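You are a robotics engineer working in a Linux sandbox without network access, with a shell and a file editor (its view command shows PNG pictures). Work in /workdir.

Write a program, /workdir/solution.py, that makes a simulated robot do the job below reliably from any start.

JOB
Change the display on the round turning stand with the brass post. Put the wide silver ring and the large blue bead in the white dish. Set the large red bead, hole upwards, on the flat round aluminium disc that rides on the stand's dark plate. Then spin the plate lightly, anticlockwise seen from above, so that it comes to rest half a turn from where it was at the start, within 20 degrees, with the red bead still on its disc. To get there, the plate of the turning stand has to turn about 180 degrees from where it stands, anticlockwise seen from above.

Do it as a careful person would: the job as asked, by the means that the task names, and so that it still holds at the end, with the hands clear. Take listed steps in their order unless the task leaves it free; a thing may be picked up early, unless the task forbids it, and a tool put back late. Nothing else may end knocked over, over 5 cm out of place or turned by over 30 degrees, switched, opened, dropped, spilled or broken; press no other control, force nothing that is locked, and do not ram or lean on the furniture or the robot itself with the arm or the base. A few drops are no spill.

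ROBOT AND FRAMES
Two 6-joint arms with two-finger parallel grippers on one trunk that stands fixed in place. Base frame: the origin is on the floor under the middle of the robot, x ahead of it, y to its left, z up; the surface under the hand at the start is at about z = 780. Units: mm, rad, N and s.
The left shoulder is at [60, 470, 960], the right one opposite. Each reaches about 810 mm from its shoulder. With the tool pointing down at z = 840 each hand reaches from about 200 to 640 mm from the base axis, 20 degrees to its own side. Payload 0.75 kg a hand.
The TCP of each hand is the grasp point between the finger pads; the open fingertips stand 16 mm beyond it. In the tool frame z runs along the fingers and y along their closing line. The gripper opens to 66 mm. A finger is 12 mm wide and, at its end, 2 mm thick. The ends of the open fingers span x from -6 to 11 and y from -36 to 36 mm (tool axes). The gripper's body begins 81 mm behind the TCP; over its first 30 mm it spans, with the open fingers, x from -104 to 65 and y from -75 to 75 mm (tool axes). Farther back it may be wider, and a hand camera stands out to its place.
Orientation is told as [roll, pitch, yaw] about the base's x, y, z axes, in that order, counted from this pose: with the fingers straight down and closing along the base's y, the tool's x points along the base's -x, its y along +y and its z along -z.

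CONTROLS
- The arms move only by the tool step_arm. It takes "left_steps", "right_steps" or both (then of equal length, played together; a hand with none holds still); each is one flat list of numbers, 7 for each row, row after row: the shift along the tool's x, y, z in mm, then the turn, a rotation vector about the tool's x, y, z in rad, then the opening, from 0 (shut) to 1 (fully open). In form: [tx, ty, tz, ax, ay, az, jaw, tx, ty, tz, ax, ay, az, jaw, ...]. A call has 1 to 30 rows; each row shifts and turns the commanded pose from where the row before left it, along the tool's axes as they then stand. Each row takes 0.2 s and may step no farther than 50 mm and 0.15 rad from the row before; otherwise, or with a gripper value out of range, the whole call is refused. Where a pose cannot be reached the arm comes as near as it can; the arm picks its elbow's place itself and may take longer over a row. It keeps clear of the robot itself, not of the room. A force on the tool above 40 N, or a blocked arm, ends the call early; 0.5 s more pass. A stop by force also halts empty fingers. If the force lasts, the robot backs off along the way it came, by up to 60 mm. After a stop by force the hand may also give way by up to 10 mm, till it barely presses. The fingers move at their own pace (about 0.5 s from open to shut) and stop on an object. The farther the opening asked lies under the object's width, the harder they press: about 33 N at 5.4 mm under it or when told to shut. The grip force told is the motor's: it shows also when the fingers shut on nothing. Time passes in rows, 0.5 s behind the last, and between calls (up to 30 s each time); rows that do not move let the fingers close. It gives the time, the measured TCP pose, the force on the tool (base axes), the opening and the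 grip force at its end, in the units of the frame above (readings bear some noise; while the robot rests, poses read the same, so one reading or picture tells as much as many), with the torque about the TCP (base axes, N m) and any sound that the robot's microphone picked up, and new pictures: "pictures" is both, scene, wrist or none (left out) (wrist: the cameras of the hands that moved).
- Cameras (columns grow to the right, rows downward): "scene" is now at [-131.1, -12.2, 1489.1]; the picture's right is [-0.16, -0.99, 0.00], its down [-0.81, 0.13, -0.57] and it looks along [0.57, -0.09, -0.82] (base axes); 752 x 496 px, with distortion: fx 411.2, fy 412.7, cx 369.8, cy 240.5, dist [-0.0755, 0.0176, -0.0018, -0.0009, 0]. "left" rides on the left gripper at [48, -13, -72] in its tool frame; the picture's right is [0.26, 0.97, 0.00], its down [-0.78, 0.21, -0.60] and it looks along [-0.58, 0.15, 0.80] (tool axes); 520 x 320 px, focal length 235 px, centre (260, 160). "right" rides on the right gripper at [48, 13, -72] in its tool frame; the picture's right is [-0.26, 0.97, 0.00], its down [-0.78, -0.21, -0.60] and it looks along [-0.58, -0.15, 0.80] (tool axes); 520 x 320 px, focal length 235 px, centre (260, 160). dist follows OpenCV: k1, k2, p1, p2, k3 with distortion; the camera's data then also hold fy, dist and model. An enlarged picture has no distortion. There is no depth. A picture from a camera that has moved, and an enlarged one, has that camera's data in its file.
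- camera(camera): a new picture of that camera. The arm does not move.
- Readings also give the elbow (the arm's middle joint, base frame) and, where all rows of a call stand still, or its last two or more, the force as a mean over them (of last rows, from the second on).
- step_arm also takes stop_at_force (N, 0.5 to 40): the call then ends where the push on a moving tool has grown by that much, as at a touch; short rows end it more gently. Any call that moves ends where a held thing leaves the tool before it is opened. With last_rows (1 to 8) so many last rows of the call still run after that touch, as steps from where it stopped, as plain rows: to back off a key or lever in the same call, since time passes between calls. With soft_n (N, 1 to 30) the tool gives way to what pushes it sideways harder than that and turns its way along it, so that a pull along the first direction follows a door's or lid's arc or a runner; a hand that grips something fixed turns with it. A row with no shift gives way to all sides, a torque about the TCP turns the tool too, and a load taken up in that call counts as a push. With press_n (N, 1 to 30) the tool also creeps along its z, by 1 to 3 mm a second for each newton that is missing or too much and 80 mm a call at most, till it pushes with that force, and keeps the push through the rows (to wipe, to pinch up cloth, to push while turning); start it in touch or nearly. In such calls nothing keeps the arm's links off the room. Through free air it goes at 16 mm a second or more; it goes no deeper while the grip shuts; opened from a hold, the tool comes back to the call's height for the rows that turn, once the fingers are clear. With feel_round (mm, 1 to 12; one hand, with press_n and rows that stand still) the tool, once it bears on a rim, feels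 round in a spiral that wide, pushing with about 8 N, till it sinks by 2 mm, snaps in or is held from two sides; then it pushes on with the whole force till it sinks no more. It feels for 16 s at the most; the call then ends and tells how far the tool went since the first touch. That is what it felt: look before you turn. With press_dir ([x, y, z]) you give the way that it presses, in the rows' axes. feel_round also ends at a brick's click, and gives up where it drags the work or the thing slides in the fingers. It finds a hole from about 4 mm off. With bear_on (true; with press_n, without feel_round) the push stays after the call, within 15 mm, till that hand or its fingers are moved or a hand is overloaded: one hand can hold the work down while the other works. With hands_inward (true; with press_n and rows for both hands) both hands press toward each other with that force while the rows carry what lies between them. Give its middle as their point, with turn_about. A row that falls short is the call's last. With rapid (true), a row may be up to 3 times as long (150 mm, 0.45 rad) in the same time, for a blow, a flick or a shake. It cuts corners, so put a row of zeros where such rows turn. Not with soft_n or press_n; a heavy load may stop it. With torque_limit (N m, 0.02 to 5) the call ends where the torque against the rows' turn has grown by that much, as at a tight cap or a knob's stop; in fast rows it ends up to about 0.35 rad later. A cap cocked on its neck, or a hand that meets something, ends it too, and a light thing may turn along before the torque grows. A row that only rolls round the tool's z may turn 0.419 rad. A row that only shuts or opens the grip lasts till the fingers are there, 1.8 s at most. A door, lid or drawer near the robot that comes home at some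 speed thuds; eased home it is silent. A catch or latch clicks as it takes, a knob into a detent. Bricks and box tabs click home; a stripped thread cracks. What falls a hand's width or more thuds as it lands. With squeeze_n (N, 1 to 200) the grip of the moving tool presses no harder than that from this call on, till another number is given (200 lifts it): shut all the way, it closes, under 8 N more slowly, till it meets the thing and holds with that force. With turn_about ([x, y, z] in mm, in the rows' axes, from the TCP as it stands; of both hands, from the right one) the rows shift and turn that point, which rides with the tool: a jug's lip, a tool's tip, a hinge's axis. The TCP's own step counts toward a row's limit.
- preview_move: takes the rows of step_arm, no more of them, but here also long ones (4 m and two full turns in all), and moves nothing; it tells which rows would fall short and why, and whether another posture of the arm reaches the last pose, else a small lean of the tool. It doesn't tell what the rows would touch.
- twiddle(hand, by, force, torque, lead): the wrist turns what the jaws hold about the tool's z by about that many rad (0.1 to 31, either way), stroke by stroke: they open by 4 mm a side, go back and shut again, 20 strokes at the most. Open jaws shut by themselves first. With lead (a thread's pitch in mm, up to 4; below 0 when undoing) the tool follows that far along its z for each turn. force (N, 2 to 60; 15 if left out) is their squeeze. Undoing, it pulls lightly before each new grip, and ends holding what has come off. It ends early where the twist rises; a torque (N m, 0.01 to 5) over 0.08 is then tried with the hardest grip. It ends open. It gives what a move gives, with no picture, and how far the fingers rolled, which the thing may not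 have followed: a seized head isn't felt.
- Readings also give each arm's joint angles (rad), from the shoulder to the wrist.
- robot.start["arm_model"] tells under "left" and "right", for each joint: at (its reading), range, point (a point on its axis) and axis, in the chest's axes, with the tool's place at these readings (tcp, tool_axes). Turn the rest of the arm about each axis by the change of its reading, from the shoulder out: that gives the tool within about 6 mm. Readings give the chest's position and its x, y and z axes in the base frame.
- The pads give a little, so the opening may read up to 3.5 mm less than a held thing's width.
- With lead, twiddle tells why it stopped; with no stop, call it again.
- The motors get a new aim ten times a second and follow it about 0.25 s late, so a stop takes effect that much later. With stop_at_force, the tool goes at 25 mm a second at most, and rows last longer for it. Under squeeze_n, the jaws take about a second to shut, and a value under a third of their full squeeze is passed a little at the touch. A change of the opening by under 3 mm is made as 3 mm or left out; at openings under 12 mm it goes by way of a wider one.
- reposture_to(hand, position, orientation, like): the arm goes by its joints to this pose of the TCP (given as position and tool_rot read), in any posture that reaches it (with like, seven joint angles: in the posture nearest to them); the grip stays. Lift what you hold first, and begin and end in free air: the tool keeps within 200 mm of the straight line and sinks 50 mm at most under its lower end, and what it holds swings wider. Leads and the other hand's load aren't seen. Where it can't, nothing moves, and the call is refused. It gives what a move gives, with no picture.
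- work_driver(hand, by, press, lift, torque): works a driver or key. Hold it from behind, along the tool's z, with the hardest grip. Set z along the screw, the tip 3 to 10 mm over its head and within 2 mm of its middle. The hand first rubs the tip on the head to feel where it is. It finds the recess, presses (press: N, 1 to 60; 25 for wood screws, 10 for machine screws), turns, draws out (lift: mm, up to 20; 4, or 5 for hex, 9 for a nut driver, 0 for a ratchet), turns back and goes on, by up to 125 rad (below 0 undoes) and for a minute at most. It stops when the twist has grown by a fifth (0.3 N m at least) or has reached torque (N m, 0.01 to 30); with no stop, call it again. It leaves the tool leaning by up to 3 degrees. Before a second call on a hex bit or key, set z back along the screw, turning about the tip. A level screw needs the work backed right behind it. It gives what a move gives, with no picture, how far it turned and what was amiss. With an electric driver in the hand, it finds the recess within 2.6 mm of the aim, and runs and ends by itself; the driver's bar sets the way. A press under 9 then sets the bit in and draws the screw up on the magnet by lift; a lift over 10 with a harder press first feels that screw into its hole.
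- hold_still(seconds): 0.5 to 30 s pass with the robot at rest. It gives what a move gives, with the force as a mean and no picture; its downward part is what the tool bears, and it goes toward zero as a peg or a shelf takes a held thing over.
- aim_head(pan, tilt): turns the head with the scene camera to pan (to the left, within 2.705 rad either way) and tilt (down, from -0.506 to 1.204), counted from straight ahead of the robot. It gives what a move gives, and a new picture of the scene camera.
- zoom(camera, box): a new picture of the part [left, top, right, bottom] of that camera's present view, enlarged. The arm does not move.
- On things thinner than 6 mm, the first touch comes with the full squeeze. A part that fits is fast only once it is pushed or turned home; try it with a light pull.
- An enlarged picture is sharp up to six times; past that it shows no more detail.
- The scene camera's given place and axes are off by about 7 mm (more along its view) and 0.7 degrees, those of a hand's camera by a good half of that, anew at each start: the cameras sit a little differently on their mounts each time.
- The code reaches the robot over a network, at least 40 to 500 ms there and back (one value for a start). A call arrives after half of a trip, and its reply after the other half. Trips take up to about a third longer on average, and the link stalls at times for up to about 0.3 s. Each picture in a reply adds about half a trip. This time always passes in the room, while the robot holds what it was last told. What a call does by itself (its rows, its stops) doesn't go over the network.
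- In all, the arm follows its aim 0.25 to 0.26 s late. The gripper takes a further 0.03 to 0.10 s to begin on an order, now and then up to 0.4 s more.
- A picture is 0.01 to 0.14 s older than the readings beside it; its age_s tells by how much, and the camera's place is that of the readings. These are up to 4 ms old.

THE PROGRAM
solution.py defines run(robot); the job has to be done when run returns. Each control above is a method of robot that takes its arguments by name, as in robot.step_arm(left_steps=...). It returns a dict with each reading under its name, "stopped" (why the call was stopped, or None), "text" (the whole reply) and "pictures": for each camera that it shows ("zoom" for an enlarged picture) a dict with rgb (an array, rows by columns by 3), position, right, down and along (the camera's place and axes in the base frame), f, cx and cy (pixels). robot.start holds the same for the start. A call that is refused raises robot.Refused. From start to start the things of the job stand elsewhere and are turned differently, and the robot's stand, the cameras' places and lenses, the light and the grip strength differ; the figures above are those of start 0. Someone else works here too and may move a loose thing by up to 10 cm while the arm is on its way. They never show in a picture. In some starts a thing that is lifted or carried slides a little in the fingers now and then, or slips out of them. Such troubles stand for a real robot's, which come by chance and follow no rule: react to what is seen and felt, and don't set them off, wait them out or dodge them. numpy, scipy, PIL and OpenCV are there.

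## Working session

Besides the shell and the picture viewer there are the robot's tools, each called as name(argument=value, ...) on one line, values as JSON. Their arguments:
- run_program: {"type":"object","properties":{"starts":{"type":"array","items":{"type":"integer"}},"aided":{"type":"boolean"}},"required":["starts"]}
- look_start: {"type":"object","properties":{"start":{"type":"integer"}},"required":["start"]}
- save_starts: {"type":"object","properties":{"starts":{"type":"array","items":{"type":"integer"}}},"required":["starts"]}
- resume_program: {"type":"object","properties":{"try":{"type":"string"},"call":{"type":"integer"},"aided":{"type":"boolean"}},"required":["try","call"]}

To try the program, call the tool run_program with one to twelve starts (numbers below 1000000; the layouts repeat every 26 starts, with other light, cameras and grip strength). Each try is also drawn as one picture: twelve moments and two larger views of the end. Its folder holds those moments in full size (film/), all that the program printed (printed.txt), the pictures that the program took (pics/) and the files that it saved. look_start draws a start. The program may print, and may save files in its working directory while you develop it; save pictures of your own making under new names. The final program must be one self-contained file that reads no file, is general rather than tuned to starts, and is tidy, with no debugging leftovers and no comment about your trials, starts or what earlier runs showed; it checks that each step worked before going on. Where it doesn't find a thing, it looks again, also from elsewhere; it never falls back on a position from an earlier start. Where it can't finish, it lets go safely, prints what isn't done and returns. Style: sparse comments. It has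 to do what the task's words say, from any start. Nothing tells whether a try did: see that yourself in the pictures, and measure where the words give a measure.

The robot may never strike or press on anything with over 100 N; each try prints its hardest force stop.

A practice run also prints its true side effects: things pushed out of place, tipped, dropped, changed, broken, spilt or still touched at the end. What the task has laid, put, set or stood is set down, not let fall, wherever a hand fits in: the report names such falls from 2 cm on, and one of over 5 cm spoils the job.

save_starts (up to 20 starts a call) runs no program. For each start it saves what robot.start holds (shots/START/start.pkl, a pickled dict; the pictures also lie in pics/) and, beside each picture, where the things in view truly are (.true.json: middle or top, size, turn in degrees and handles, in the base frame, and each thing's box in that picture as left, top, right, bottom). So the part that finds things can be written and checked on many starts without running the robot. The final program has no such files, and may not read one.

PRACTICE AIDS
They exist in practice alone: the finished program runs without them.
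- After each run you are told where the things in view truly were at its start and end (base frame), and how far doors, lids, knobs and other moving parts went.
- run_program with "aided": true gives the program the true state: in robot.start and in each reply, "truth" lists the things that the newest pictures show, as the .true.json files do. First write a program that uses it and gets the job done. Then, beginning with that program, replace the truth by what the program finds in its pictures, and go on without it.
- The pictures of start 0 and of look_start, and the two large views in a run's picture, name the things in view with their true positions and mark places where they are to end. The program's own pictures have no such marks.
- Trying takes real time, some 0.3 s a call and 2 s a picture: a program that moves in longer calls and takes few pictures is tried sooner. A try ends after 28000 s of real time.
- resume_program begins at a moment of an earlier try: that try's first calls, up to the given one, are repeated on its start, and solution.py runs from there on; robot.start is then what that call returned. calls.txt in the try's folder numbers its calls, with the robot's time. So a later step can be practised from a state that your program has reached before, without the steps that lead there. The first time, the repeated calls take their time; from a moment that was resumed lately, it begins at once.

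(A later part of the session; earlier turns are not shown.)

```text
truly, at the start (base frame, mm): wide silver ring middle [391.0, -6.0, 815.0], turned -128.0 degrees; trinket dish middle [273.0, 129.0, 792.0], turned 165.0 degrees; large blue ceramic bead middle [392.0, -84.0, 819.0], turned 0.0 degrees; large red ceramic bead middle [332.0, -169.0, 787.0], turned -69.0 degrees; aluminium pendant blank middle [328.0, -19.0, 813.0], turned -42.0 degrees; plate of the turning stand middle [360.0, -50.0, 813.0], turned to -0.0 degrees (shut 0.0, open 360.0); pale pink glass bead middle [567.0, -397.0, 799.0], turned 92.0 degrees; silver moon charm middle [569.0, -309.0, 790.0], turned -125.0 degrees; pale pink glass bead middle [578.0, -402.0, 798.0], turned -4.0 degrees; silver flower link middle [558.0, -265.0, 787.0], turned -48.0 degrees; pale pink glass bead middle [578.0, -412.0, 798.0], turned 31.0 degrees; spool of rust brown waxed thread middle [610.0, -305.0, 805.0], turned -90.0 degrees; silver flower link middle [569.0, -255.0, 788.0], turned -70.0 degrees; spool of purple and white waxed thread middle [611.0, -406.0, 805.0], turned -90.0 degrees; bead box middle [630.0, -350.0, 805.0], turned -90.0 degrees; turning display stand middle [360.0, -50.0, 790.0], turned -90.0 degrees
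truly, at the end (base frame, mm): wide silver ring middle [285.0, 116.0, 791.0], turned -107.0 degrees; trinket dish middle [273.0, 129.0, 792.0], turned 165.0 degrees; large blue ceramic bead middle [277.0, 148.0, 795.0], turned -1.0 degrees; large red ceramic bead middle [391.0, -83.0, 822.0], turned 51.0 degrees; aluminium pendant blank middle [389.0, -85.0, 813.0], turned 134.0 degrees; plate of the turning stand middle [359.0, -51.0, 813.0], turned to 175.3 degrees (shut 0.0, open 360.0); lever of the embossing press middle [577.0, 402.0, 1015.0], turned to -0.0 degrees (shut 0.0, open 76.0); mould of pink resin gel middle [505.0, 250.0, 788.0], turned -90.0 degrees; ram of the press middle [575.0, 440.0, 927.0], slid to -0.0 (shut 0.0, open 40.0); turning display stand middle [359.0, -51.0, 790.0], turned -90.0 degrees; brass bangle middle [330.0, -650.0, 784.0], turned -90.0 degrees; spool of rust brown waxed thread middle [610.0, -305.0, 805.0], turned -90.0 degrees; spool of purple and white waxed thread middle [611.0, -406.0, 805.0], turned -90.0 degrees; tray of the UV lamp middle [565.0, 115.0, 802.0], slid to 0.0 (shut 0.0, open 92.0); start key of the UV lamp middle [565.0, 75.0, 869.0], slid to -0.0 (shut 0.0, open 2.0); bead box middle [630.0, -350.0, 805.0], turned -90.0 degrees
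truly, parts that move: plate of the turning stand turns from 0 (shut) to 360 (open) degrees: -0 at the start, -9.4 to 175.3 on the way, 175.3 at the end; lever of the embossing press turns from 0 (shut) to 76 (open) degrees: -0 at the start, -0 to -0 on the way, -0 at the end; ram of the press slides from 0 (shut) to 40 (open) mm: -0 at the start, -0 to -0 on the way, -0 at the end; start key of the UV lamp slides from 0 (shut) to 2 (open) mm: -0 at the start, -0 to -0 on the way, -0 at the end; tray of the UV lamp slides from 0 (shut) to 92 (open) mm: 0 at the start, 0 to 0 on the way, 0 at the end
r red OK [48 48] rest [38 43] tip [ 0.7 -0.3 -0.4] tgt [-0.8 -2.4] call 81
 look 15 r red OK [48 48] rest [37 47] tip [ 0.3  0.4 -0.2] tgt [0.1 0.3] call 83
 lower -8.3 [ 2.1 -0.2]
 look 16 r red OK [38 48] rest [39 66] tip [-0.4 -1.1 -1.4] tgt [-0.9 -1.5] call 93
 closed 17.2
 look 17 r disc OK [27 27] rest [68 69] tip [ 2.7  1.  -1.6] tgt [-0.5  1.2] call 101
 look 18 r disc OK [26 26] rest [65 69] tip [ 0.2  0.4 -0.2] tgt [-0.1  0. ] call 106
 lower -0.7 [0.7 0.6]
SEEN stand [352.7 -43.1 812. ] dish [265.9 133.  804. ] disc [325.   -8.6 813.5] red [323.4 -10.1 822. ] blue [270.  151.9 795. ] ring [277.1 119.7 791. ] hole 4 turned -7.9 None missing [] call 115 t 0
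 look 19 r stand OK [90 95] rest [62 62] tip [-0.  -0.3  1.6] tgt [ 0. -0.] call 117
 look 20 r stand OK [71 77] rest [41 41] tip [-0.1  0.1 -0.1] tgt [ 0.1 -0. ] call 119
 closed 23.5
SEEN stand [351.5 -44.5 812. ] dish [265.9 133.  804. ] disc [380.6 -77.2 813.5] red [383.4 -76.2 822. ] blue [270. 152. 795.] ring [277.1 119.7 791. ] hole 4 turned 175.0 None missing [] call 127 t 0
Done; the plate turned 175 degrees.
. 
 
 
 
 
 
 
 
 
 
 
 
 
 
 
 
 
 
 
 
 
 
 
 
 
 
 
 
 
 
 
 
 
 
 
 
 
 
 
 
 
 
 
 
 
 
 
 
 
 
 
 
 
 
 
 
 
 
 
 
 
 
 
 
 
 
 
 
 
 
 
 
 
 
 
 
 
 
 
 
 
 
 
 
 
 
 
 
 
 
 
 
 
 
 
 
 
 
 
 
 
 
 
 
 
 
 
 
 
 
 
 
 
 
 
 
 
 
 
 
 
 
 
 
 
 
 
 
 
 
 
 
 
 
 
 
 
 
 
 
 
 
 
 
 
 
 
 
 
 
 
 
 
 
 
 
 
 
 
 
 
 
 
 
 
 
 
 
 
 
 
 
 
 
 
 
 
 
 
 
 
 
 
 
 
 
 
 
 
 
 
 
 
 
 
 
 
 
 
 
 
 
 
 
 
 
 
 
 
 
 
 
 
 
 
 
 
 
 
 
 
 
 
 
 
 
 
 
 
 
 
 
 
 
 
 
 
 
 
 
 
 
 
 
 
 
 
 
 
 
 
 
 
 
 
 
 
 
 
 
 
 
 
 
 
 
 
 
 
 
 
 
 
 
 
 
 
 
 
 
 
 
 
 
 
 
 
 
 
 
 
 
 
 
 
 
 
 
 
 
 
 
 
 
 
 
 
 
 
 
 
 
 
 
 
 
 
 
 
 
 
 
 
 
 
 
 
 
 
 
 
 
 
 
 
 
 
 
 
 
 
 
 
 
 
 
 
 
 
 
 
 
 
 
 
 
 
 
 
 
 
 
 
 
 
 
 
 
 
 
 
 
 
 
 
 
 
 
 
 
 
 
 
 
 
 
 
 
 
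 
 
 
 
 
 
 
 
 
 
 
 
 
 
 
 
 
 
 
 
 
 
 
 
 
 
 
 
 
 
 
 
 
 
 
 
 
 
 
 
 
 
 
 
 
 
 
 
 
 
 
 
 
 
 
 
 
 
 
 
 
 
 
 
 
 
 
 
 
 
 
 
 
 
 
 
 
 
 
 
 
 
 
 
 
 
 
 
 
 
 
 
 
 
 
 
 
 
 
 
 
 
 
 
 
 
 
 
 
 
 
 
 
 
 
 
 
 
 
 
 
 
 
 
 
 
 
 
 
 
 
 
 
 
 
 
 
 
 
 
 
 
 
 
 
 
 
 
 
 
 
 
 
 
 
 
 
 
 
 
 
 
 
 
 
 
 
 
 
 
 
 
 
 
 
 
 
 
 
 
 
 
 
 
 
 
 
 
 
 
 
 
 
 
 
 
 
 
 
 
 
 
 
 
 
 
 
 
 
 
 
 
 
 
 
 
 
 
 
 
 
 
 
 
 
 
 
 
 
 
 
 
 
 
 
 
 
 
 
 
 
 
 
 
 
 
 
 
 
 
 
 
 
 
 
 
 
 
 
 
 
 
 
 
 
 
 
 
 
 
 
 
 
 
 
 
 
 
 
 
 
 
 
 
 
 
 
 
 
 
 
 
 
 
 
 
 
 
 
 
 
 
 
 
 
 
 
 
 
 
 
.

start 115: the program ran to its end; ended at 236 s after 118 calls; force stops 0; side effects: none; picture: runs/019_start115/film.png
truly, at the start (base frame, mm): wide silver ring middle [460.0, 10.0, 815.0], turned 6.0 degrees; trinket dish middle [378.0, 221.0, 792.0], turned -41.0 degrees; large blue ceramic bead middle [402.0, 63.0, 819.0], turned -141.0 degrees; large red ceramic bead middle [355.0, -95.0, 787.0], turned 122.0 degrees; aluminium pendant blank middle [376.0, 1.0, 813.0], turned 131.0 degrees; plate of the turning stand middle [410.0, 0.0, 813.0], turned to -0.0 degrees (shut 0.0, open 360.0); start key of the UV lamp middle [615.0, 125.0, 869.0], slid to -0.0 (shut 0.0, open 2.0); turning display stand middle [410.0, 0.0, 790.0], turned -90.0 degrees; mould of pink resin gel middle [555.0, 300.0, 788.0], turned -90.0 degrees; tray of the UV lamp middle [615.0, 165.0, 802.0], slid to 0.0 (shut 0.0, open 92.0); UV resin lamp middle [645.0, 165.0, 824.0], turned -90.0 degrees; lever of the embossing press middle [627.0, 452.0, 1015.0], turned to -0.0 degrees (shut 0.0, open 76.0); ram of the press middle [625.0, 490.0, 927.0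], slid to -0.0 (shut 0.0, open 40.0)
truly, at the end (base frame, mm): wide silver ring middle [393.0, 207.0, 791.0], turned 53.0 degrees; trinket dish middle [379.0, 220.0, 792.0], turned -41.0 degrees; large blue ceramic bead middle [368.0, 232.0, 795.0], turned -134.0 degrees; large red ceramic bead middle [441.0, 0.0, 822.0], turned -88.0 degrees; aluminium pendant blank middle [443.0, 1.0, 813.0], turned -44.0 degrees; plate of the turning stand middle [409.0, -1.0, 813.0], turned to 184.0 degrees (shut 0.0, open 360.0); mould of pink resin gel middle [555.0, 300.0, 788.0], turned -90.0 degrees; brass bangle middle [380.0, -600.0, 784.0], turned -90.0 degrees; lever of the embossing press middle [627.0, 452.0, 1015.0], turned to -0.0 degrees (shut 0.0, open 76.0); ram of the press middle [625.0, 490.0, 927.0], slid to -0.0 (shut 0.0, open 40.0); turning display stand middle [409.0, -1.0, 790.0], turned -89.0 degrees; spool of purple and white waxed thread middle [661.0, -356.0, 805.0], turned -90.0 degrees; start key of the UV lamp middle [615.0, 125.0, 869.0], slid to -0.0 (shut 0.0, open 2.0); tray of the UV lamp middle [615.0, 165.0, 802.0], slid to 0.0 (shut 0.0, open 92.0); spool of rust brown waxed thread middle [660.0, -255.0, 805.0], turned -90.0 degrees; UV resin lamp middle [645.0, 165.0, 824.0], turned -90.0 degrees
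truly, parts that move: plate of the turning stand turns from 0 (shut) to 360 (open) degrees: -0 at the start, -7.5 to 184 on the way, 184 at the end; start key of the UV lamp slides from 0 (shut) to 2 (open) mm: -0 at the start, -0 to -0 on the way, -0 at the end; tray of the UV lamp slides from 0 (shut) to 92 (open) mm: 0 at the start, 0 to 0 on the way, 0 at the end; lever of the embossing press turns from 0 (shut) to 76 (open) degrees: -0 at the start, -0 to -0 on the way, -0 at the end; ram of the press slides from 0 (shut) to 40 (open) mm: -0 at the start, -0 to -0 on the way, -0 at the end
tip [ 0.4  0.1 -0.9] tgt [ 0.6 -0.1] call 77
 lower 1.6 [1.7 1.2]
 look 16 r red OK [42 48] rest [ 76 107] tip [ 0.1 -0.   0.1] tgt [0.1 0.4] call 81
 closed 16.8
 look 17 r disc OK [35 35] rest [71 77] tip [0.  1.2 0.6] tgt [-0.6 -0. ] call 87
 look 18 r disc OK [28 28] rest [73 75] tip [ 0.1 -0.1 -0.1] tgt [-0.2  0.2] call 90
 lower 0.3 [1.6 0.8]
SEEN stand [397.2 -10.2 812. ] dish [366.8 207.1 804. ] disc [363.4  -6.4 813.5] red [366.3  -5.7 822. ] blue [356.  219.1 795. ] ring [379.5 193.7 791. ] hole 6 turned -4.7 None missing [] call 99 t 0
 look 19 r stand OK [85 86] rest [96 96] tip [ 0.1 -0.7  0.9] tgt [0.1 0.1] call 101
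 look 20 r stand OK [80 80] rest [96 96] tip [0.3 0.4 0.5] tgt [ 0.  -0.1] call 105
 closed 24.4
* missing after scene ['red']
 look 21 l stand OK [122 127] rest [48 48] tip [-0.6  0.5  2.5] tgt [ 0.  -0.1] call 116
SEEN stand [396.3 -11.2 812. ] dish [366.8 207.1 804. ] disc [429.3  -9.4 813.5] blue [356.  219.1 795. ] ring [379.5 193.7 791. ] red [428.7 -11.5 822. ] hole 10 turned 184.9 None missing [] call 118 t 235
Done; the plate turned 185 degrees.
. 
 
 
 
 
 
 
 
 
 
 
 
 
 
 
 
 
 
 
 
 
 
 
 
 
 
 
 
 
 
 
 
 
 
 
 
 
 
 
 
 
 
 
 
 
 
 
 
 
 
 
 
 
 
 
 
 
 
 
 
 
 
 
 
 
 
 
 
 
 
 
 
 
 
 
 
 
 
 
 
 
 
 
 
 
 
 
 
 
 
 
 
 
 
 
 
 
 
 
 
 
 
 
 
 
 
 
 
 
 
 
 
 
 
 
 
 
 
 
 
 
 
 
 
 
 
 
 
 
 
 
 
 
 
 
 
 
 
 
 
 
 
 
 
 
 
 
 
 
 
 
 
 
 
 
 
 
 
 
 
 
 
 
 
 
 
 
 
 
 
 
 
 
 
 
 
 
 
 
 
 
 
 
 
 
 
 
 
 
 
 
 
 
 
 
 
 
 
 
 
 
 
 
 
 
 
 
 
 
 
 
 
 
 
 
 
 
 
 
 
 
 
 
 
 
 
 
 
 
 
 
 
 
 
 
 
 
 
 
 
 
 
 
 
 
 
 
 
 
 
 
 
 
 
 
 
 
 
 
 
 
 
 
 
 
 
 
 
 
 
 
 
 
 
 
 
 
 
 
 
 
 
 
 
 
 
 
 
 
 
 
 
 
 
 
 
 
 
 
 
 
 
 
 
 
 
 
 
 
 
 
 
 
 
 
 
 
 
 
 
 
 
 
 
 
 
 
 
 
 
 
 
 
 
 
 
 
 
 
 
 
 
 
 
 
 
 
 
 
 
 
 
 
 
 
 
 
 
 
 
 
 
 
 
 
 
 
 
 
 
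 
 
 
 
 
 
 
 
 
 
 
 
 
 
 
 
 
 
 
 
 
 
 
 
 
 
 
 
 
 
 
 
 
 
 
 
 
 
 
 
 
 
 
 
 
 
 
 
 
 
 
 
 
 
 
 
 
 
 
 
 
 
 
 
 
 
 
 
 
 
 
 
 
 
 
 
 
 
 
 
 
 
 
 
 
 
 
 
 
 
 
 
 
 
 
 
 
 
 
 
 
 
 
 
 
 
 
 
 
 
 
 
 
 
 
 
 
 
 
 
 
 
 
 
 
 
 
 
 
 
 
 
 
 
 
 
 
 
 
 
 
 
 
 
 
 
 
 
 
 
 
 
 
 
 
 
 
 
 
 
 
 
 
 
 
 
 
 
 
 
 
 
 
 
 
 
 
 
 
 
 
 
 
 
 
 
 
 
 
 
 
 
 
 
 
 
 
 
 
 
 
 
 
 
 
 
 
 
 
 
 
 
 
 
 
 
 
 
 
 
 
 
 
 
 
 
 
 
 
 
 
 
 
 
 
 
 
 
 
 
 
 
 
 
 
 
 
 
 
 
 
 
 
 
 
 
 
 
 
 
 
 
 
 
 
 
 
 
 
 
 
 
 
 
 
 
 
 
 
 
 
 
 
 
 
 
 
 
 
 
 
 
 
 
 
 
 
 
 
 
 
 
 
 
 
 
 
 
 
 
 
 
 
 
 
 
 
 
 
 
 
 
 
 
 
 
 
 
 
 
.

start 116: the program ran to its end; ended at 285 s after 150 calls; force stops 0; side effects: none; picture: runs/019_start116/film.png
truly, at the start (base frame, mm): wide silver ring middle [355.0, -3.0, 815.0], turned 27.0 degrees; trinket dish middle [441.0, 106.0, 792.0], turned -18.0 degrees; large blue ceramic bead middle [394.0, -96.0, 819.0], turned -128.0 degrees; large red ceramic bead middle [232.0, -130.0, 787.0], turned 138.0 degrees; aluminium pendant blank middle [324.0, -64.0, 813.0], turned -55.0 degrees; plate of the turning stand middle [360.0, -50.0, 813.0], turned to 0.0 degrees (shut 0.0, open 360.0); turning display stand middle [360.0, -50.0, 790.0], turned -90.0 degrees; start key of the UV lamp middle [565.0, 75.0, 869.0], slid to -0.0 (shut 0.0, open 2.0); silver flower link middle [559.0, -252.0, 789.0], turned -114.0 degrees; silver flower link middle [558.0, -265.0, 787.0], turned -48.0 degrees; silver flower link middle [572.0, -244.0, 788.0], turned -42.0 degrees; tray of the UV lamp middle [565.0, 115.0, 802.0], slid to 0.0 (shut 0.0, open 92.0); spool of rust brown waxed thread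 middle [610.0, -305.0, 805.0], turned -90.0 degrees; mould of pink resin gel middle [505.0, 250.0, 788.0], turned -90.0 degrees; UV resin lamp middle [595.0, 115.0, 824.0], turned -90.0 degrees; bead box middle [630.0, -350.0, 805.0], turned -90.0 degrees
truly, at the end (base frame, mm): wide silver ring middle [431.0, 114.0, 791.0], turned 71.0 degrees; trinket dish middle [441.0, 106.0, 792.0], turned -18.0 degrees; large blue ceramic bead middle [455.0, 90.0, 795.0], turned -116.0 degrees; large red ceramic bead middle [393.0, -39.0, 822.0], turned -76.0 degrees; aluminium pendant blank middle [396.0, -37.0, 813.0], turned 124.0 degrees; plate of the turning stand middle [360.0, -51.0, 813.0], turned to 179.2 degrees (shut 0.0, open 360.0); mould of pink resin gel middle [505.0, 250.0, 788.0], turned -90.0 degrees; lever of the embossing press middle [577.0, 402.0, 1015.0], turned to -0.0 degrees (shut 0.0, open 76.0); ram of the press middle [575.0, 440.0, 927.0], slid to -0.0 (shut 0.0, open 40.0); brass bangle middle [330.0, -650.0, 784.0], turned -90.0 degrees; turning display stand middle [360.0, -51.0, 790.0], turned -90.0 degrees; spool of rust brown waxed thread middle [610.0, -305.0, 805.0], turned -90.0 degrees; spool of purple and white waxed thread middle [611.0, -406.0, 805.0], turned -90.0 degrees; bead box middle [630.0, -350.0, 805.0], turned -90.0 degrees; start key of the UV lamp middle [565.0, 75.0, 869.0], slid to -0.0 (shut 0.0, open 2.0); tray of the UV lamp middle [565.0, 115.0, 802.0], slid to 0.0 (shut 0.0, open 92.0)
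truly, parts that move: plate of the turning stand turns from 0 (shut) to 360 (open) degrees: 0 at the start, -1.4 to 179.2 on the way, 179.2 at the end; start key of the UV lamp slides from 0 (shut) to 2 (open) mm: -0 at the start, -0 to -0 on the way, -0 at the end; tray of the UV lamp slides from 0 (shut) to 92 (open) mm: 0 at the start, 0 to 0 on the way, 0 at the end; lever of the embossing press turns from 0 (shut) to 76 (open) degrees: -0 at the start, -0 to -0 on the way, -0 at the end; ram of the press slides from 0 (shut) to 40 (open) mm: -0 at the start, -0 to -0 on the way, -0 at the end
 [48 48] rest [251 329] tip [-0.4 -1.5 -1.7] tgt [-0.2 -1.5] call 108
 look 20 r red OK [44 48] rest [255 299] tip [ 0.1 -0.   0.2] tgt [ 0.1 -0.5] call 110
 lower 1.8 [2.3 2. ]
 look 21 r red OK [43 48] rest [120 201] tip [0.3 0.4 0.1] tgt [0.1 0.6] call 117
 closed 16.9
 look 22 r disc OK [29 29] rest [ 80 101] tip [ 0.3 -0.1  0.8] tgt [-0.3 -0.4] call 122
 look 23 r disc OK [25 25] rest [ 74 102] tip [ 0.1 -0.   0.1] tgt [-0.1  0. ] call 125
 lower -0.7 [1.3 2.1]
SEEN stand [357.6 -39.1 812. ] dish [439.8 116.4 804. ] disc [320.8 -52.6 813.5] red [324.  -51.1 822. ] blue [454.7 100.9 795. ] ring [428.9 124.6 791. ] hole 6 turned -0.4 None missing [] call 134 t 0
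 look 24 r stand OK [87 90] rest [125 125] tip [1.7 0.1 1.6] tgt [-0.  0.] call 136
 look 25 r stand OK [70 77] rest [120 120] tip [0.2 0.2 0. ] tgt [-0.  -0.1] call 139
 closed 23.8
SEEN stand [357.1 -39.6 812. ] dish [439.8 116.4 804. ] disc [393.1 -26.2 813.5] red [391.2 -27.5 822. ] blue [454.7 101.  795. ] ring [428.9 124.6 791. ] hole 8 turned 179.8 None missing [] call 150 t 0
Done; the plate turned 180 degrees.
. 
 
 
 
 
 
 
 
 
 
 
 
 
 
 
 
 
 
 
 
 
 
 
 
 
 
 
 
 
 
 
 
 
 
 
 
 
 
 
 
 
 
 
 
 
 
 
 
 
 
 
 
 
 
 
 
 
 
 
 
 
 
 
 
 
 
 
 
 
 
 
 
 
 
 
 
 
 
 
 
 
 
 
 
 
 
 
 
 
 
 
 
 
 
 
 
 
 
 
 
 
 
 
 
 
 
 
 
 
 
 
 
 
 
 
 
 
 
 
 
 
 
 
 
 
 
 
 
 
 
 
 
 
 
 
 
 
 
 
 
 
 
 
 
 
 
 
 
 
 
 
 
 
 
 
 
 
 
 
 
 
 
 
 
 
 
 
 
 
 
 
 
 
 
 
 
 
 
 
 
 
 
 
 
 
 
 
 
 
 
 
 
 
 
 
 
 
 
 
 
 
 
 
 
 
 
 
 
 
 
 
 
 
 
 
 
 
 
 
 
 
 
 
 
 
 
 
 
 
 
 
 
 
 
 
 
 
 
 
 
 
 
 
 
 
 
 
 
 
 
 
 
 
 
 
 
 
 
 
 
 
 
 
 
 
 
 
 
 
 
 
 
 
 
 
 
 
 
 
 
 
 
 
 
 
 
 
 
 
 
 
 
 
 
 
 
 
 
 
 
 
 
 
 
 
 
 
 
 
 
 
 
 
 
 
 
 
 
 
 
 
 
 
 
 
 
 
 
 
 
 
 
 
 
 
 
 
 
 
 
 
 
 
 
 
 
 
 
 
 
 
 
 
 
 
 
 
 
 
 
 
 
 
 
 
 
 
 
 
 
 
 
 
 
 
 
 
 
 
 
 
 
 
 
 
 
 
 
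 
 
 
 
 
 
 
 
 
 
 
 
 
 
 
 
 
 
 
 
 
 
 
 
 
 
 
 
 
 
 
 
 
 
 
 
 
 
 
 
 
 
 
 
 
 
 
 
 
 
 
 
 
 
 
 
 
 
 
 
 
 
 
 
 
 
 
 
 
 
 
 
 
 
 
 
 
 
 
 
 
 
 
 
 
 
 
 
 
 
 
 
 
 
 
 
 
 
 
 
 
 
 
 
 
 
 
 
 
 
 
 
 
 
 
 
 
 
 
 
 
 
 
 
 
 
 
 
 
 
 
 
 
 
 
 
 
 
 
 
 
 
 
 
 
 
 
 
 
 
 
 
 
 
 
 
 
 
 
 
 
 
 
 
 
 
 
 
 
 
 
 
 
 
 
 
 
 
 
 
 
 
 
 
 
 
 
 
 
 
 
 
 
 
 
 
 
 
 
 
 
 
 
 
 
 
 
 
 
 
 
 
 
 
 
 
 
 
 
 
 
 
 
 
 
 
 
 
 
 
 
 
 
 
 
 
 
 
 
 
 
 
 
 
 
 
 
 
 
 
 
 
 
 
 
 
 
 
 
 
 
 
 
 
 
 
 
 
 
 
 
 
 
 
 
 
 
 
 
 
 
 
 
 
 
 
 
 
 
 
 
 
 
 
 
 
 
 
 
 
 
 
 
 
 
 
 
 
 
 
 
 
.

start 117: the program ran to its end; ended at 279 s after 143 calls; force stops 0; side effects: none; picture: runs/019_start117/film.png
truly, at the start (base frame, mm): wide silver ring middle [351.0, 27.0, 815.0], turned 7.0 degrees; trinket dish middle [350.0, 221.0, 792.0], turned -175.0 degrees; large blue ceramic bead middle [400.0, -11.0, 819.0], turned -75.0 degrees; large red ceramic bead middle [329.0, -162.0, 787.0], turned 152.0 degrees; aluminium pendant blank middle [323.0, -18.0, 813.0], turned 61.0 degrees; plate of the turning stand middle [360.0, 0.0, 813.0], turned to 0.0 degrees (shut 0.0, open 360.0); turning display stand middle [360.0, 0.0, 790.0], turned -90.0 degrees; silver flower link middle [559.0, -202.0, 789.0], turned -114.0 degrees; silver flower link middle [558.0, -215.0, 787.0], turned -48.0 degrees; silver flower link middle [572.0, -194.0, 788.0], turned -42.0 degrees; start key of the UV lamp middle [565.0, 125.0, 869.0], slid to -0.0 (shut 0.0, open 2.0); spool of rust brown waxed thread middle [610.0, -255.0, 805.0], turned -90.0 degrees; bead box middle [630.0, -300.0, 805.0], turned -90.0 degrees; tray of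 the UV lamp middle [565.0, 165.0, 802.0], slid to 0.0 (shut 0.0, open 92.0); blue tape measure middle [667.0, -204.0, 793.0], its own corners [[672.0, -205.0, 787.0], [678.0, -194.0, 787.0], [678.0, -193.0, 800.0], [672.0, -205.0, 800.0]], 14% lying open; UV resin lamp middle [595.0, 165.0, 824.0], turned -90.0 degrees
truly, at the end (base frame, mm): wide silver ring middle [358.0, 211.0, 791.0], turned 24.0 degrees; trinket dish middle [350.0, 221.0, 792.0], turned -175.0 degrees; large blue ceramic bead middle [338.0, 232.0, 795.0], turned 164.0 degrees; large red ceramic bead middle [391.0, 21.0, 822.0], turned -36.0 degrees; aluminium pendant blank middle [393.0, 22.0, 813.0], turned -109.0 degrees; plate of the turning stand middle [359.0, -2.0, 813.0], turned to 187.2 degrees (shut 0.0, open 360.0); mould of pink resin gel middle [505.0, 300.0, 788.0], turned -90.0 degrees; lever of the embossing press middle [577.0, 452.0, 1015.0], turned to -0.0 degrees (shut 0.0, open 76.0); brass bangle middle [330.0, -600.0, 784.0], turned -90.0 degrees; ram of the press middle [575.0, 490.0, 927.0], slid to -0.0 (shut 0.0, open 40.0); spool of purple and white waxed thread middle [611.0, -356.0, 805.0], turned -90.0 degrees; start key of the UV lamp middle [565.0, 125.0, 869.0], slid to -0.0 (shut 0.0, open 2.0); tray of the UV lamp middle [565.0, 165.0, 802.0], slid to 0.0 (shut 0.0, open 92.0); spool of rust brown waxed thread middle [610.0, -255.0, 805.0], turned -90.0 degrees; UV resin lamp middle [595.0, 165.0, 824.0], turned -90.0 degrees; turning display stand middle [359.0, -2.0, 790.0], turned -87.0 degrees
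truly, parts that move: plate of the turning stand turns from 0 (shut) to 360 (open) degrees: 0 at the start, 0 to 194 on the way, 187.2 at the end; start key of the UV lamp slides from 0 (shut) to 2 (open) mm: -0 at the start, -0 to -0 on the way, -0 at the end; tray of the UV lamp slides from 0 (shut) to 92 (open) mm: 0 at the start, 0 to 0 on the way, 0 at the end; lever of the embossing press turns from 0 (shut) to 76 (open) degrees: -0 at the start, -0 to -0 on the way, -0 at the end; ram of the press slides from 0 (shut) to 40 (open) mm: -0 at the start, -0 to -0 on the way, -0 at the end
0] rest [ 44 147] tip [ 0.4 -0.   0.3] tgt [-0.  -0.3] call 100
 lower 0.1 [1.1 1.6]
SEEN stand [348.9  -5.4 812. ] dish [341.5 215.1 804. ] disc [311.7 -23.3 813.5] red [314.1 -22.9 822. ] blue [330.1 226.7 795. ] ring [348.6 205.3 791. ] hole 5 turned 0.4 None missing [] call 109 t 0
 look 19 r stand OK [72 84] rest [96 96] tip [4.4 5.8 2.9] tgt [-0.1 -0.3] call 111
 look 20 r stand OK [59 77] rest [96 96] tip [-0.3  0.1 -0.4] tgt [ 0.1 -0.2] call 115
 closed 23.8
SEEN stand [348.   -6.9 812. ] dish [341.5 215.1 804. ] disc [377.8  20.2 813.5] red [377.4  18.8 822. ] blue [330.1 226.7 795. ] ring [348.6 205.3 791. ] hole 4 turned 197.1 None missing [] call 126 t 0
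 look 21 r stand OK [68 77] rest [41 44] tip [-1.4  1.5  0.4] tgt [ 0. -0.] call 128
 look 22 r stand OK [65 71] rest [55 72] tip [0.2 0.3 0.3] tgt [-0.  -0.1] call 132
 closed 23.8
SEEN stand [348.3  -7.  812. ] dish [341.5 215.1 804. ] disc [381.1  16.3 813.5] red [380.6  15.1 822. ] blue [330.1 226.8 795. ] ring [348.6 205.3 791. ] hole 4 turned 190.2 None missing [] call 143 t 0
Done; the plate turned 190 degrees.
. 
 
 
 
 
 
 
 
 
 
 
 
 
 
 
 
 
 
 
 
 
 
 
 
 
 
 
 
 
 
 
 
 
 
 
 
 
 
 
 
 
 
 
 
 
 
 
 
 
 
 
 
 
 
 
 
 
 
 
 
 
 
 
 
 
 
 
 
 
 
 
 
 
 
 
 
 
 
 
 
 
 
 
 
 
 
 
 
 
 
 
 
 
 
 
 
 
 
 
 
 
 
 
 
 
 
 
 
 
 
 
 
 
 
 
 
 
 
 
 
 
 
 
 
 
 
 
 
 
 
 
 
 
 
 
 
 
 
 
 
 
 
 
 
 
 
 
 
 
 
 
 
 
 
 
 
 
 
 
 
 
 
 
 
 
 
 
 
 
 
 
 
 
 
 
 
 
 
 
 
 
 
 
 
 
 
 
 
 
 
 
 
 
 
 
 
 
 
 
 
 
 
 
 
 
 
 
 
 
 
 
 
 
 
 
 
 
 
 
 
 
 
 
 
 
 
 
 
 
 
 
 
 
 
 
 
 
 
 
 
 
 
 
 
 
 
 
 
 
 
 
 
 
 
 
 
 
 
 
 
 
 
 
 
 
 
 
 
 
 
 
 
 
 
 
 
 
 
 
 
 
 
 
 
 
 
 
 
 
 
 
 
 
 
 
 
 
 
 
 
 
 
 
 
 
 
 
 
 
 
 
 
 
 
 
 
 
 
 
 
 
 
 
 
 
 
 
 
 
 
 
 
 
 
 
 
 
 
 
 
 
 
 
 
 
 
 
 
 
 
 
 
 
 
 
 
 
 
 
 
 
 
 
 
 
 
 
 
 
 
 
 
 
 
 
 
 
 
 
 
 
 
 
 
 
 
 
 
 
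 
 
 
 
 
 
 
 
 
 
 
 
 
 
 
 
 
 
 
 
 
 
 
 
 
 
 
 
 
 
 
 
 
 
 
 
 
 
 
 
 
 
 
 
 
 
 
 
 
 
 
 
 
 
 
 
 
 
 
 
 
 
 
 
 
 
 
 
 
 
 
 
 
 
 
 
 
 
 
 
 
 
 
 
 
 
 
 
 
 
 
 
 
 
 
 
 
 
 
 
 
 
 
 
 
 
 
 
 
 
 
 
 
 
 
 
 
 
 
 
 
 
 
 
 
 
 
 
 
 
 
 
 
 
 
 
 
 
 
 
 
 
 
 
 
 
 
 
 
 
 
 
 
 
 
 
 
 
 
 
 
 
 
 
 
 
 
 
 
 
 
 
 
 
 
 
 
 
 
 
 
 
 
 
 
 
 
 
 
 
 
 
 
 
 
 
 
 
 
 
 
 
 
 
 
 
 
 
 
 
 
 
 
 
 
 
 
 
 
 
 
 
 
 
 
 
 
 
 
 
 
 
 
 
 
 
 
 
 
 
 
 
 
 
 
 
 
 
 
 
 
 
 
 
 
 
 
 
 
 
 
 
 
 
 
 
 
 
 
 
 
 
 
 
 
 
 
 
 
 
 
 
 
 
 
 
 
 
 
 
 
 
 
 
 
 
 
 
 
 
 
 
 
 
 
 
 
 
 
 
 
.

start 118: the program ran to its end; ended at 274 s after 154 calls; force stops 0; side effects: none; picture: runs/019_start118/film.png
truly, at the start (base frame, mm): wide silver ring middle [409.0, 38.0, 815.0], turned -150.0 degrees; trinket dish middle [458.0, 164.0, 792.0], turned 16.0 degrees; large blue ceramic bead middle [470.0, -6.0, 819.0], turned 30.0 degrees; large red ceramic bead middle [392.0, -142.0, 787.0], turned 49.0 degrees; aluminium pendant blank middle [356.0, 6.0, 813.0], turned -93.0 degrees; plate of the turning stand middle [410.0, 0.0, 813.0], turned to 0.0 degrees (shut 0.0, open 360.0); turning display stand middle [410.0, 0.0, 790.0], turned -90.0 degrees; silver flower link middle [609.0, -202.0, 789.0], turned -114.0 degrees; start key of the UV lamp middle [615.0, 125.0, 869.0], slid to -0.0 (shut 0.0, open 2.0); spool of rust brown waxed thread middle [660.0, -255.0, 805.0], turned -90.0 degrees; bead box middle [680.0, -300.0, 805.0], turned -90.0 degrees; blue tape measure middle [717.0, -204.0, 793.0], its own corners [[722.0, -205.0, 787.0], [728.0, -194.0, 787.0], [728.0, -193.0, 800.0], [722.0, -205.0, 800.0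]], 14% lying open; spool of black waxed thread middle [701.0, -278.0, 804.0], turned -90.0 degrees; spool of purple and white waxed thread middle [661.0, -356.0, 805.0], turned -90.0 degrees; tray of the UV lamp middle [615.0, 165.0, 802.0], slid to 0.0 (shut 0.0, open 92.0)
truly, at the end (base frame, mm): wide silver ring middle [468.0, 155.0, 791.0], turned -124.0 degrees; trinket dish middle [459.0, 165.0, 792.0], turned 16.0 degrees; large blue ceramic bead middle [448.0, 176.0, 795.0], turned -19.0 degrees; large red ceramic bead middle [461.0, -6.0, 822.0], turned -154.0 degrees; aluminium pendant blank middle [464.0, -2.0, 813.0], turned 91.0 degrees; plate of the turning stand middle [410.0, 0.0, 813.0], turned to 183.1 degrees (shut 0.0, open 360.0); mould of pink resin gel middle [555.0, 300.0, 788.0], turned -90.0 degrees; brass bangle middle [380.0, -600.0, 784.0], turned -90.0 degrees; lever of the embossing press middle [627.0, 452.0, 1015.0], turned to -0.0 degrees (shut 0.0, open 76.0); ram of the press middle [625.0, 490.0, 927.0], slid to -0.0 (shut 0.0, open 40.0); turning display stand middle [410.0, 0.0, 790.0], turned -90.0 degrees; start key of the UV lamp middle [615.0, 125.0, 869.0], slid to -0.0 (shut 0.0, open 2.0); tray of the UV lamp middle [615.0, 165.0, 802.0], slid to 0.0 (shut 0.0, open 92.0); spool of purple and white waxed thread middle [661.0, -356.0, 805.0], turned -90.0 degrees; UV resin lamp middle [645.0, 165.0, 824.0], turned -90.0 degrees; spool of rust brown waxed thread middle [660.0, -255.0, 805.0], turned -90.0 degrees
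truly, parts that move: plate of the turning stand turns from 0 (shut) to 360 (open) degrees: 0 at the start, -4.5 to 183.1 on the way, 183.1 at the end; start key of the UV lamp slides from 0 (shut) to 2 (open) mm: -0 at the start, -0 to -0 on the way, -0 at the end; tray of the UV lamp slides from 0 (shut) to 92 (open) mm: 0 at the start, 0 to 0 on the way, 0 at the end; lever of the embossing press turns from 0 (shut) to 76 (open) degrees: -0 at the start, -0 to -0 on the way, -0 at the end; ram of the press slides from 0 (shut) to 40 (open) mm: -0 at the start, -0 to -0 on the way, -0 at the end
 0.1 -0.1] tgt [-0.  -0.1] call 109
 lower 1.5 [-0.3  1.5]
 look 22 r red OK [42 48] rest [ 25 114] tip [ 0.3  0.1 -0.1] tgt [0.4 0.3] call 114
 closed 17.1
 look 23 r disc OK [28 28] rest [55 78] tip [-1.2  1.2 -1.1] tgt [0.6 0.1] call 122
 look 24 r disc OK [25 26] rest [55 75] tip [0.1 0.1 0.1] tgt [-0.3  0. ] call 124
 lower -0.4 [1.7 1.9]
SEEN stand [415.3   5.2 812. ] dish [464.8 173.6 804. ] disc [360.1  15.1 813.5] red [365.3  17.9 822. ] blue [454.6 184.6 795. ] ring [472.8 162.8 791. ] hole 7 turned -3.8 None missing [] call 135 t 0
 look 25 l stand OK [63 71] rest [38 38] tip [ 0.5 -2.5  1.3] tgt [-0.   0.1] call 137
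 look 26 l stand OK [68 75] rest [12 12] tip [ 0.7 -0.2  0.1] tgt [-0.2  0.1] call 141
 closed 24.3
* missing after scene ['red']
 look 27 l stand OK [120 128] rest [77 81] tip [-0.8  0.2  0.2] tgt [ 0.1 -0. ] call 152
SEEN stand [415.3   5.3 812. ] dish [464.8 173.6 804. ] disc [470.1   2.6 813.5] blue [454.6 184.6 795. ] ring [472.8 162.8 791. ] red [466.7  -2.1 822. ] hole 9 turned 183.5 None missing [] call 154 t 273
Done; the plate turned 183 degrees.
. 
 
 
 
 
 
 
 
 
 
 
 
 
 
 
 
 
 
 
 
 
 
 
 
 
 
 
 
 
 
 
 
 
 
 
 
 
 
 
 
 
 
 
 
 
 
 
 
 
 
 
 
 
 
 
 
 
 
 
 
 
 
 
 
 
 
 
 
 
 
 
 
 
 
 
 
 
 
 
 
 
 
 
 
 
 
 
 
 
 
 
 
 
 
 
 
 
 
 
 
 
 
 
 
 
 
 
 
 
 
 
 
 
 
 
 
 
 
 
 
 
 
 
 
 
 
 
 
 
 
 
 
 
 
 
 
 
 
 
 
 
 
 
 
 
 
 
 
 
 
 
 
 
 
 
 
 
 
 
 
 
 
 
 
 
 
 
 
 
 
 
 
 
 
 
 
 
 
 
 
 
 
 
 
 
 
 
 
 
 
 
 
 
 
 
 
 
 
 
 
 
 
 
 
 
 
 
 
 
 
 
 
 
 
 
 
 
 
 
 
 
 
 
 
 
 
 
 
 
 
 
 
 
 
 
 
 
 
 
 
 
 
 
 
 
 
 
 
 
 
 
 
 
 
 
 
 
 
 
 
 
 
 
 
 
 
 
 
 
 
 
 
 
 
 
 
 
 
 
 
 
 
 
 
 
 
 
 
 
 
 
 
 
 
 
 
 
 
 
 
 
 
 
 
 
 
 
 
 
 
 
 
 
 
 
 
 
 
 
 
 
 
 
 
 
 
 
 
 
 
 
 
 
 
 
 
 
 
 
 
 
 
 
 
 
 
 
 
 
 
 
 
 
 
 
 
 
 
 
 
 
 
 
 
 
 
 
 
 
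 
 
 
 
 
 
 
 
 
 
 
 
 
 
 
 
 
 
 
 
 
 
 
 
 
 
 
 
 
 
 
 
 
 
 
 
 
 
 
 
 
 
 
 
 
 
 
 
 
 
 
 
 
 
 
 
 
 
 
 
 
 
 
 
 
 
 
 
 
 
 
 
 
 
 
 
 
 
 
 
 
 
 
 
 
 
 
 
 
 
 
 
 
 
 
 
 
 
 
 
 
 
 
 
 
 
 
 
 
 
 
 
 
 
 
 
 
 
 
 
 
 
 
 
 
 
 
 
 
 
 
 
 
 
 
 
 
 
 
 
 
 
 
 
 
 
 
 
 
 
 
 
 
 
 
 
 
 
 
 
 
 
 
 
 
 
 
 
 
 
 
 
 
 
 
 
 
 
 
 
 
 
 
 
 
 
 
 
 
 
 
 
 
 
 
 
 
 
 
 
 
 
 
 
 
 
 
 
 
 
 
 
 
 
 
 
 
 
 
 
 
 
 
 
 
 
 
 
 
 
 
 
 
 
 
 
 
 
 
 
 
 
 
 
 
 
 
 
 
 
 
 
 
 
 
 
 
 
 
 
 
 
 
 
 
 
 
 
 
 
 
 
 
 
 
 
 
 
 
 
 
 
 
 
 
 
 
 
 
 
 
 
 
 
 
 
 
 
 
 
 
 
 
 
 
 
 
 
 
 
 
 
 
 
 
 
 
 
 
 
 
 
 
 
 
 
 
 
 
 
 
.

start 119: the program ran to its end; ended at 246 s after 114 calls; force stops 0; side effects: none; picture: runs/019_start119/film.png
truly, at the start (base frame, mm): wide silver ring middle [414.0, 8.0, 815.0], turned 92.0 degrees; trinket dish middle [324.0, 143.0, 792.0], turned -8.0 degrees; large blue ceramic bead middle [369.0, -24.0, 819.0], turned -15.0 degrees; large red ceramic bead middle [285.0, -182.0, 787.0], turned 26.0 degrees; aluminium pendant blank middle [325.0, -15.0, 813.0], turned -62.0 degrees; plate of the turning stand middle [360.0, 0.0, 813.0], turned to -0.0 degrees (shut 0.0, open 360.0); turning display stand middle [360.0, 0.0, 790.0], turned -90.0 degrees; start key of the UV lamp middle [565.0, 125.0, 869.0], slid to -0.0 (shut 0.0, open 2.0); tray of the UV lamp middle [565.0, 165.0, 802.0], slid to 0.0 (shut 0.0, open 92.0); UV resin lamp middle [595.0, 165.0, 824.0], turned -90.0 degrees; mould of pink resin gel middle [505.0, 300.0, 788.0], turned -90.0 degrees; lever of the embossing press middle [577.0, 452.0, 1015.0], turned to -0.0 degrees (shut 0.0, open 76.0); spool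 of rust brown waxed thread middle [610.0, -255.0, 805.0], turned -90.0 degrees
truly, at the end (base frame, mm): wide silver ring middle [326.0, 123.0, 791.0], turned 114.0 degrees; trinket dish middle [324.0, 143.0, 792.0], turned -8.0 degrees; large blue ceramic bead middle [326.0, 163.0, 795.0], turned -34.0 degrees; large red ceramic bead middle [392.0, 16.0, 822.0], turned -177.0 degrees; aluminium pendant blank middle [393.0, 18.0, 813.0], turned 123.0 degrees; plate of the turning stand middle [359.0, 0.0, 813.0], turned to 183.4 degrees (shut 0.0, open 360.0); mould of pink resin gel middle [505.0, 300.0, 788.0], turned -90.0 degrees; lever of the embossing press middle [577.0, 452.0, 1015.0], turned to -0.0 degrees (shut 0.0, open 76.0); ram of the press middle [575.0, 490.0, 927.0], slid to -0.0 (shut 0.0, open 40.0); brass bangle middle [330.0, -600.0, 784.0], turned -90.0 degrees; spool of purple and white waxed thread middle [611.0, -356.0, 805.0], turned -90.0 degrees; start key of the UV lamp middle [565.0, 125.0, 869.0], slid to -0.0 (shut 0.0, open 2.0); tray of the UV lamp middle [565.0, 165.0, 802.0], slid to 0.0 (shut 0.0, open 92.0); spool of rust brown waxed thread middle [610.0, -255.0, 805.0], turned -90.0 degrees; turning display stand middle [359.0, 0.0, 790.0], turned -89.0 degrees; UV resin lamp middle [595.0, 165.0, 824.0], turned -90.0 degrees
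truly, parts that move: plate of the turning stand turns from 0 (shut) to 360 (open) degrees: -0 at the start, -9.6 to 183.4 on the way, 183.4 at the end; start key of the UV lamp slides from 0 (shut) to 2 (open) mm: -0 at the start, -0 to -0 on the way, -0 at the end; tray of the UV lamp slides from 0 (shut) to 92 (open) mm: 0 at the start, 0 to 0 on the way, 0 at the end; lever of the embossing press turns from 0 (shut) to 76 (open) degrees: -0 at the start, -0 to -0 on the way, -0 at the end; ram of the press slides from 0 (shut) to 40 (open) mm: -0 at the start, -0 to -0 on the way, -0 at the end
5 r red OK [48 48] rest [48 86] tip [-1.6 -0.5 -1.4] tgt [-1.3 -0.7] call 79
 look 16 r red OK [45 48] rest [ 47 140] tip [-0.2 -0.1 -0.3] tgt [0.  0.2] call 81
 lower 0.9 [-0.1  0.7]
 look 17 r red OK [41 48] rest [ 48 241] tip [0.  0.3 0.1] tgt [0.4 0.2] call 85
 closed 17.1
 look 18 r disc OK [29 29] rest [ 88 109] tip [ 1.  -1.3  0.6] tgt [-0.5  0.2] call 90
 look 19 r disc OK [24 24] rest [ 86 111] tip [ 0.1 -0.4 -0.1] tgt [0.  0.1] call 93
 lower 0.8 [1.  1.5]
SEEN stand [362.   -7.1 812. ] dish [325.4 135.3 804. ] disc [324.7 -16.6 813.5] red [326.9 -16.1 822. ] blue [328.3 155.  795. ] ring [326.5 115.2 791. ] hole 7 turned -8.5 None missing [] call 102 t 0
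 look 20 r stand OK [84 86] rest [96 96] tip [ 0.5 -0.5  1.4] tgt [0.  0.1] call 104
 look 21 r stand OK [68 77] rest [96 96] tip [-0.2  0.2 -0.1] tgt [0.1 0. ] call 106
 closed 23.6
SEEN stand [361.5  -7.4 812. ] dish [325.4 135.3 804. ] disc [394.5  10.1 813.5] red [394.1   9.6 822. ] blue [328.2 155.2 795. ] ring [326.6 115.2 791. ] hole 5 turned 185.1 None missing [] call 114 t 0
Done; the plate turned 185 degrees.
. 
 
 
 
 
 
 
 
 
 
 
 
 
 
 
 
 
 
 
 
 
 
 
 
 
 
 
 
 
 
 
 
 
 
 
 
 
 
 
 
 
 
 
 
 
 
 
 
 
 
 
 
 
 
 
 
 
 
 
 
 
 
 
 
 
 
 
 
 
 
 
 
 
 
 
 
 
 
 
 
 
 
 
 
 
 
 
 
 
 
 
 
 
 
 
 
 
 
 
 
 
 
 
 
 
 
 
 
 
 
 
 
 
 
 
 
 
 
 
 
 
 
 
 
 
 
 
 
 
 
 
 
 
 
 
 
 
 
 
 
 
 
 
 
 
 
 
 
 
 
 
 
 
 
 
 
 
 
 
 
 
 
 
 
 
 
 
 
 
 
 
 
 
 
 
 
 
 
 
 
 
 
 
 
 
 
 
 
 
 
 
 
 
 
 
 
 
 
 
 
 
 
 
 
 
 
 
 
 
 
 
 
 
 
 
 
 
 
 
 
 
 
 
 
 
 
 
 
 
 
 
 
 
 
 
 
 
 
 
 
 
 
 
 
 
 
 
 
 
 
 
 
 
 
 
 
 
 
 
 
 
 
 
 
 
 
 
 
 
 
 
 
 
 
 
 
 
 
 
 
 
 
 
 
 
 
 
 
 
 
 
 
 
 
 
 
 
 
 
 
 
 
 
 
 
 
 
 
 
 
 
 
 
 
 
 
 
 
 
 
 
 
 
 
 
 
 
 
 
 
 
 
 
 
 
 
 
 
 
 
 
 
 
 
 
 
 
 
 
 
 
 
 
 
 
 
 
 
 
 
 
 
 
 
 
 
 
 
 
 
 
 
 
 
 
 
 
 
 
 
 
 
 
 
 
 
 
 
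 
 
 
 
 
 
 
 
 
 
 
 
 
 
 
 
 
 
 
 
 
 
 
 
 
 
 
 
 
 
 
 
 
 
 
 
 
 
 
 
 
 
 
 
 
 
 
 
 
 
 
 
 
 
 
 
 
 
 
 
 
 
 
 
 
 
 
 
 
 
 
 
 
 
 
 
 
 
 
 
 
 
 
 
 
 
 
 
 
 
 
 
 
 
 
 
 
 
 
 
 
 
 
 
 
 
 
 
 
 
 
 
 
 
 
 
 
 
 
 
 
 
 
 
 
 
 
 
 
 
 
 
 
 
 
 
 
 
 
 
 
 
 
 
 
 
 
 
 
 
 
 
 
 
 
 
 
 
 
 
 
 
 
 
 
 
 
 
 
 
 
 
 
 
 
 
 
 
 
 
 
 
 
 
 
 
 
 
 
 
 
 
 
 
 
 
 
 
 
 
 
 
 
 
 
 
 
 
 
 
 
 
 
 
 
 
 
 
 
 
 
 
 
 
 
 
 
 
 
 
 
 
 
 
 
 
 
 
 
 
 
 
 
 
 
 
 
 
 
 
 
 
 
 
 
 
 
 
 
 
 
 
 
 
 
 
 
 
 
 
 
 
 
 
 
 
 
 
 
 
 
 
 
 
 
 
 
 
 
 
 
 
 
 
 
 
 
 
 
 
 
 
 
 
 
 
 
 
 
 
 
 
.
```

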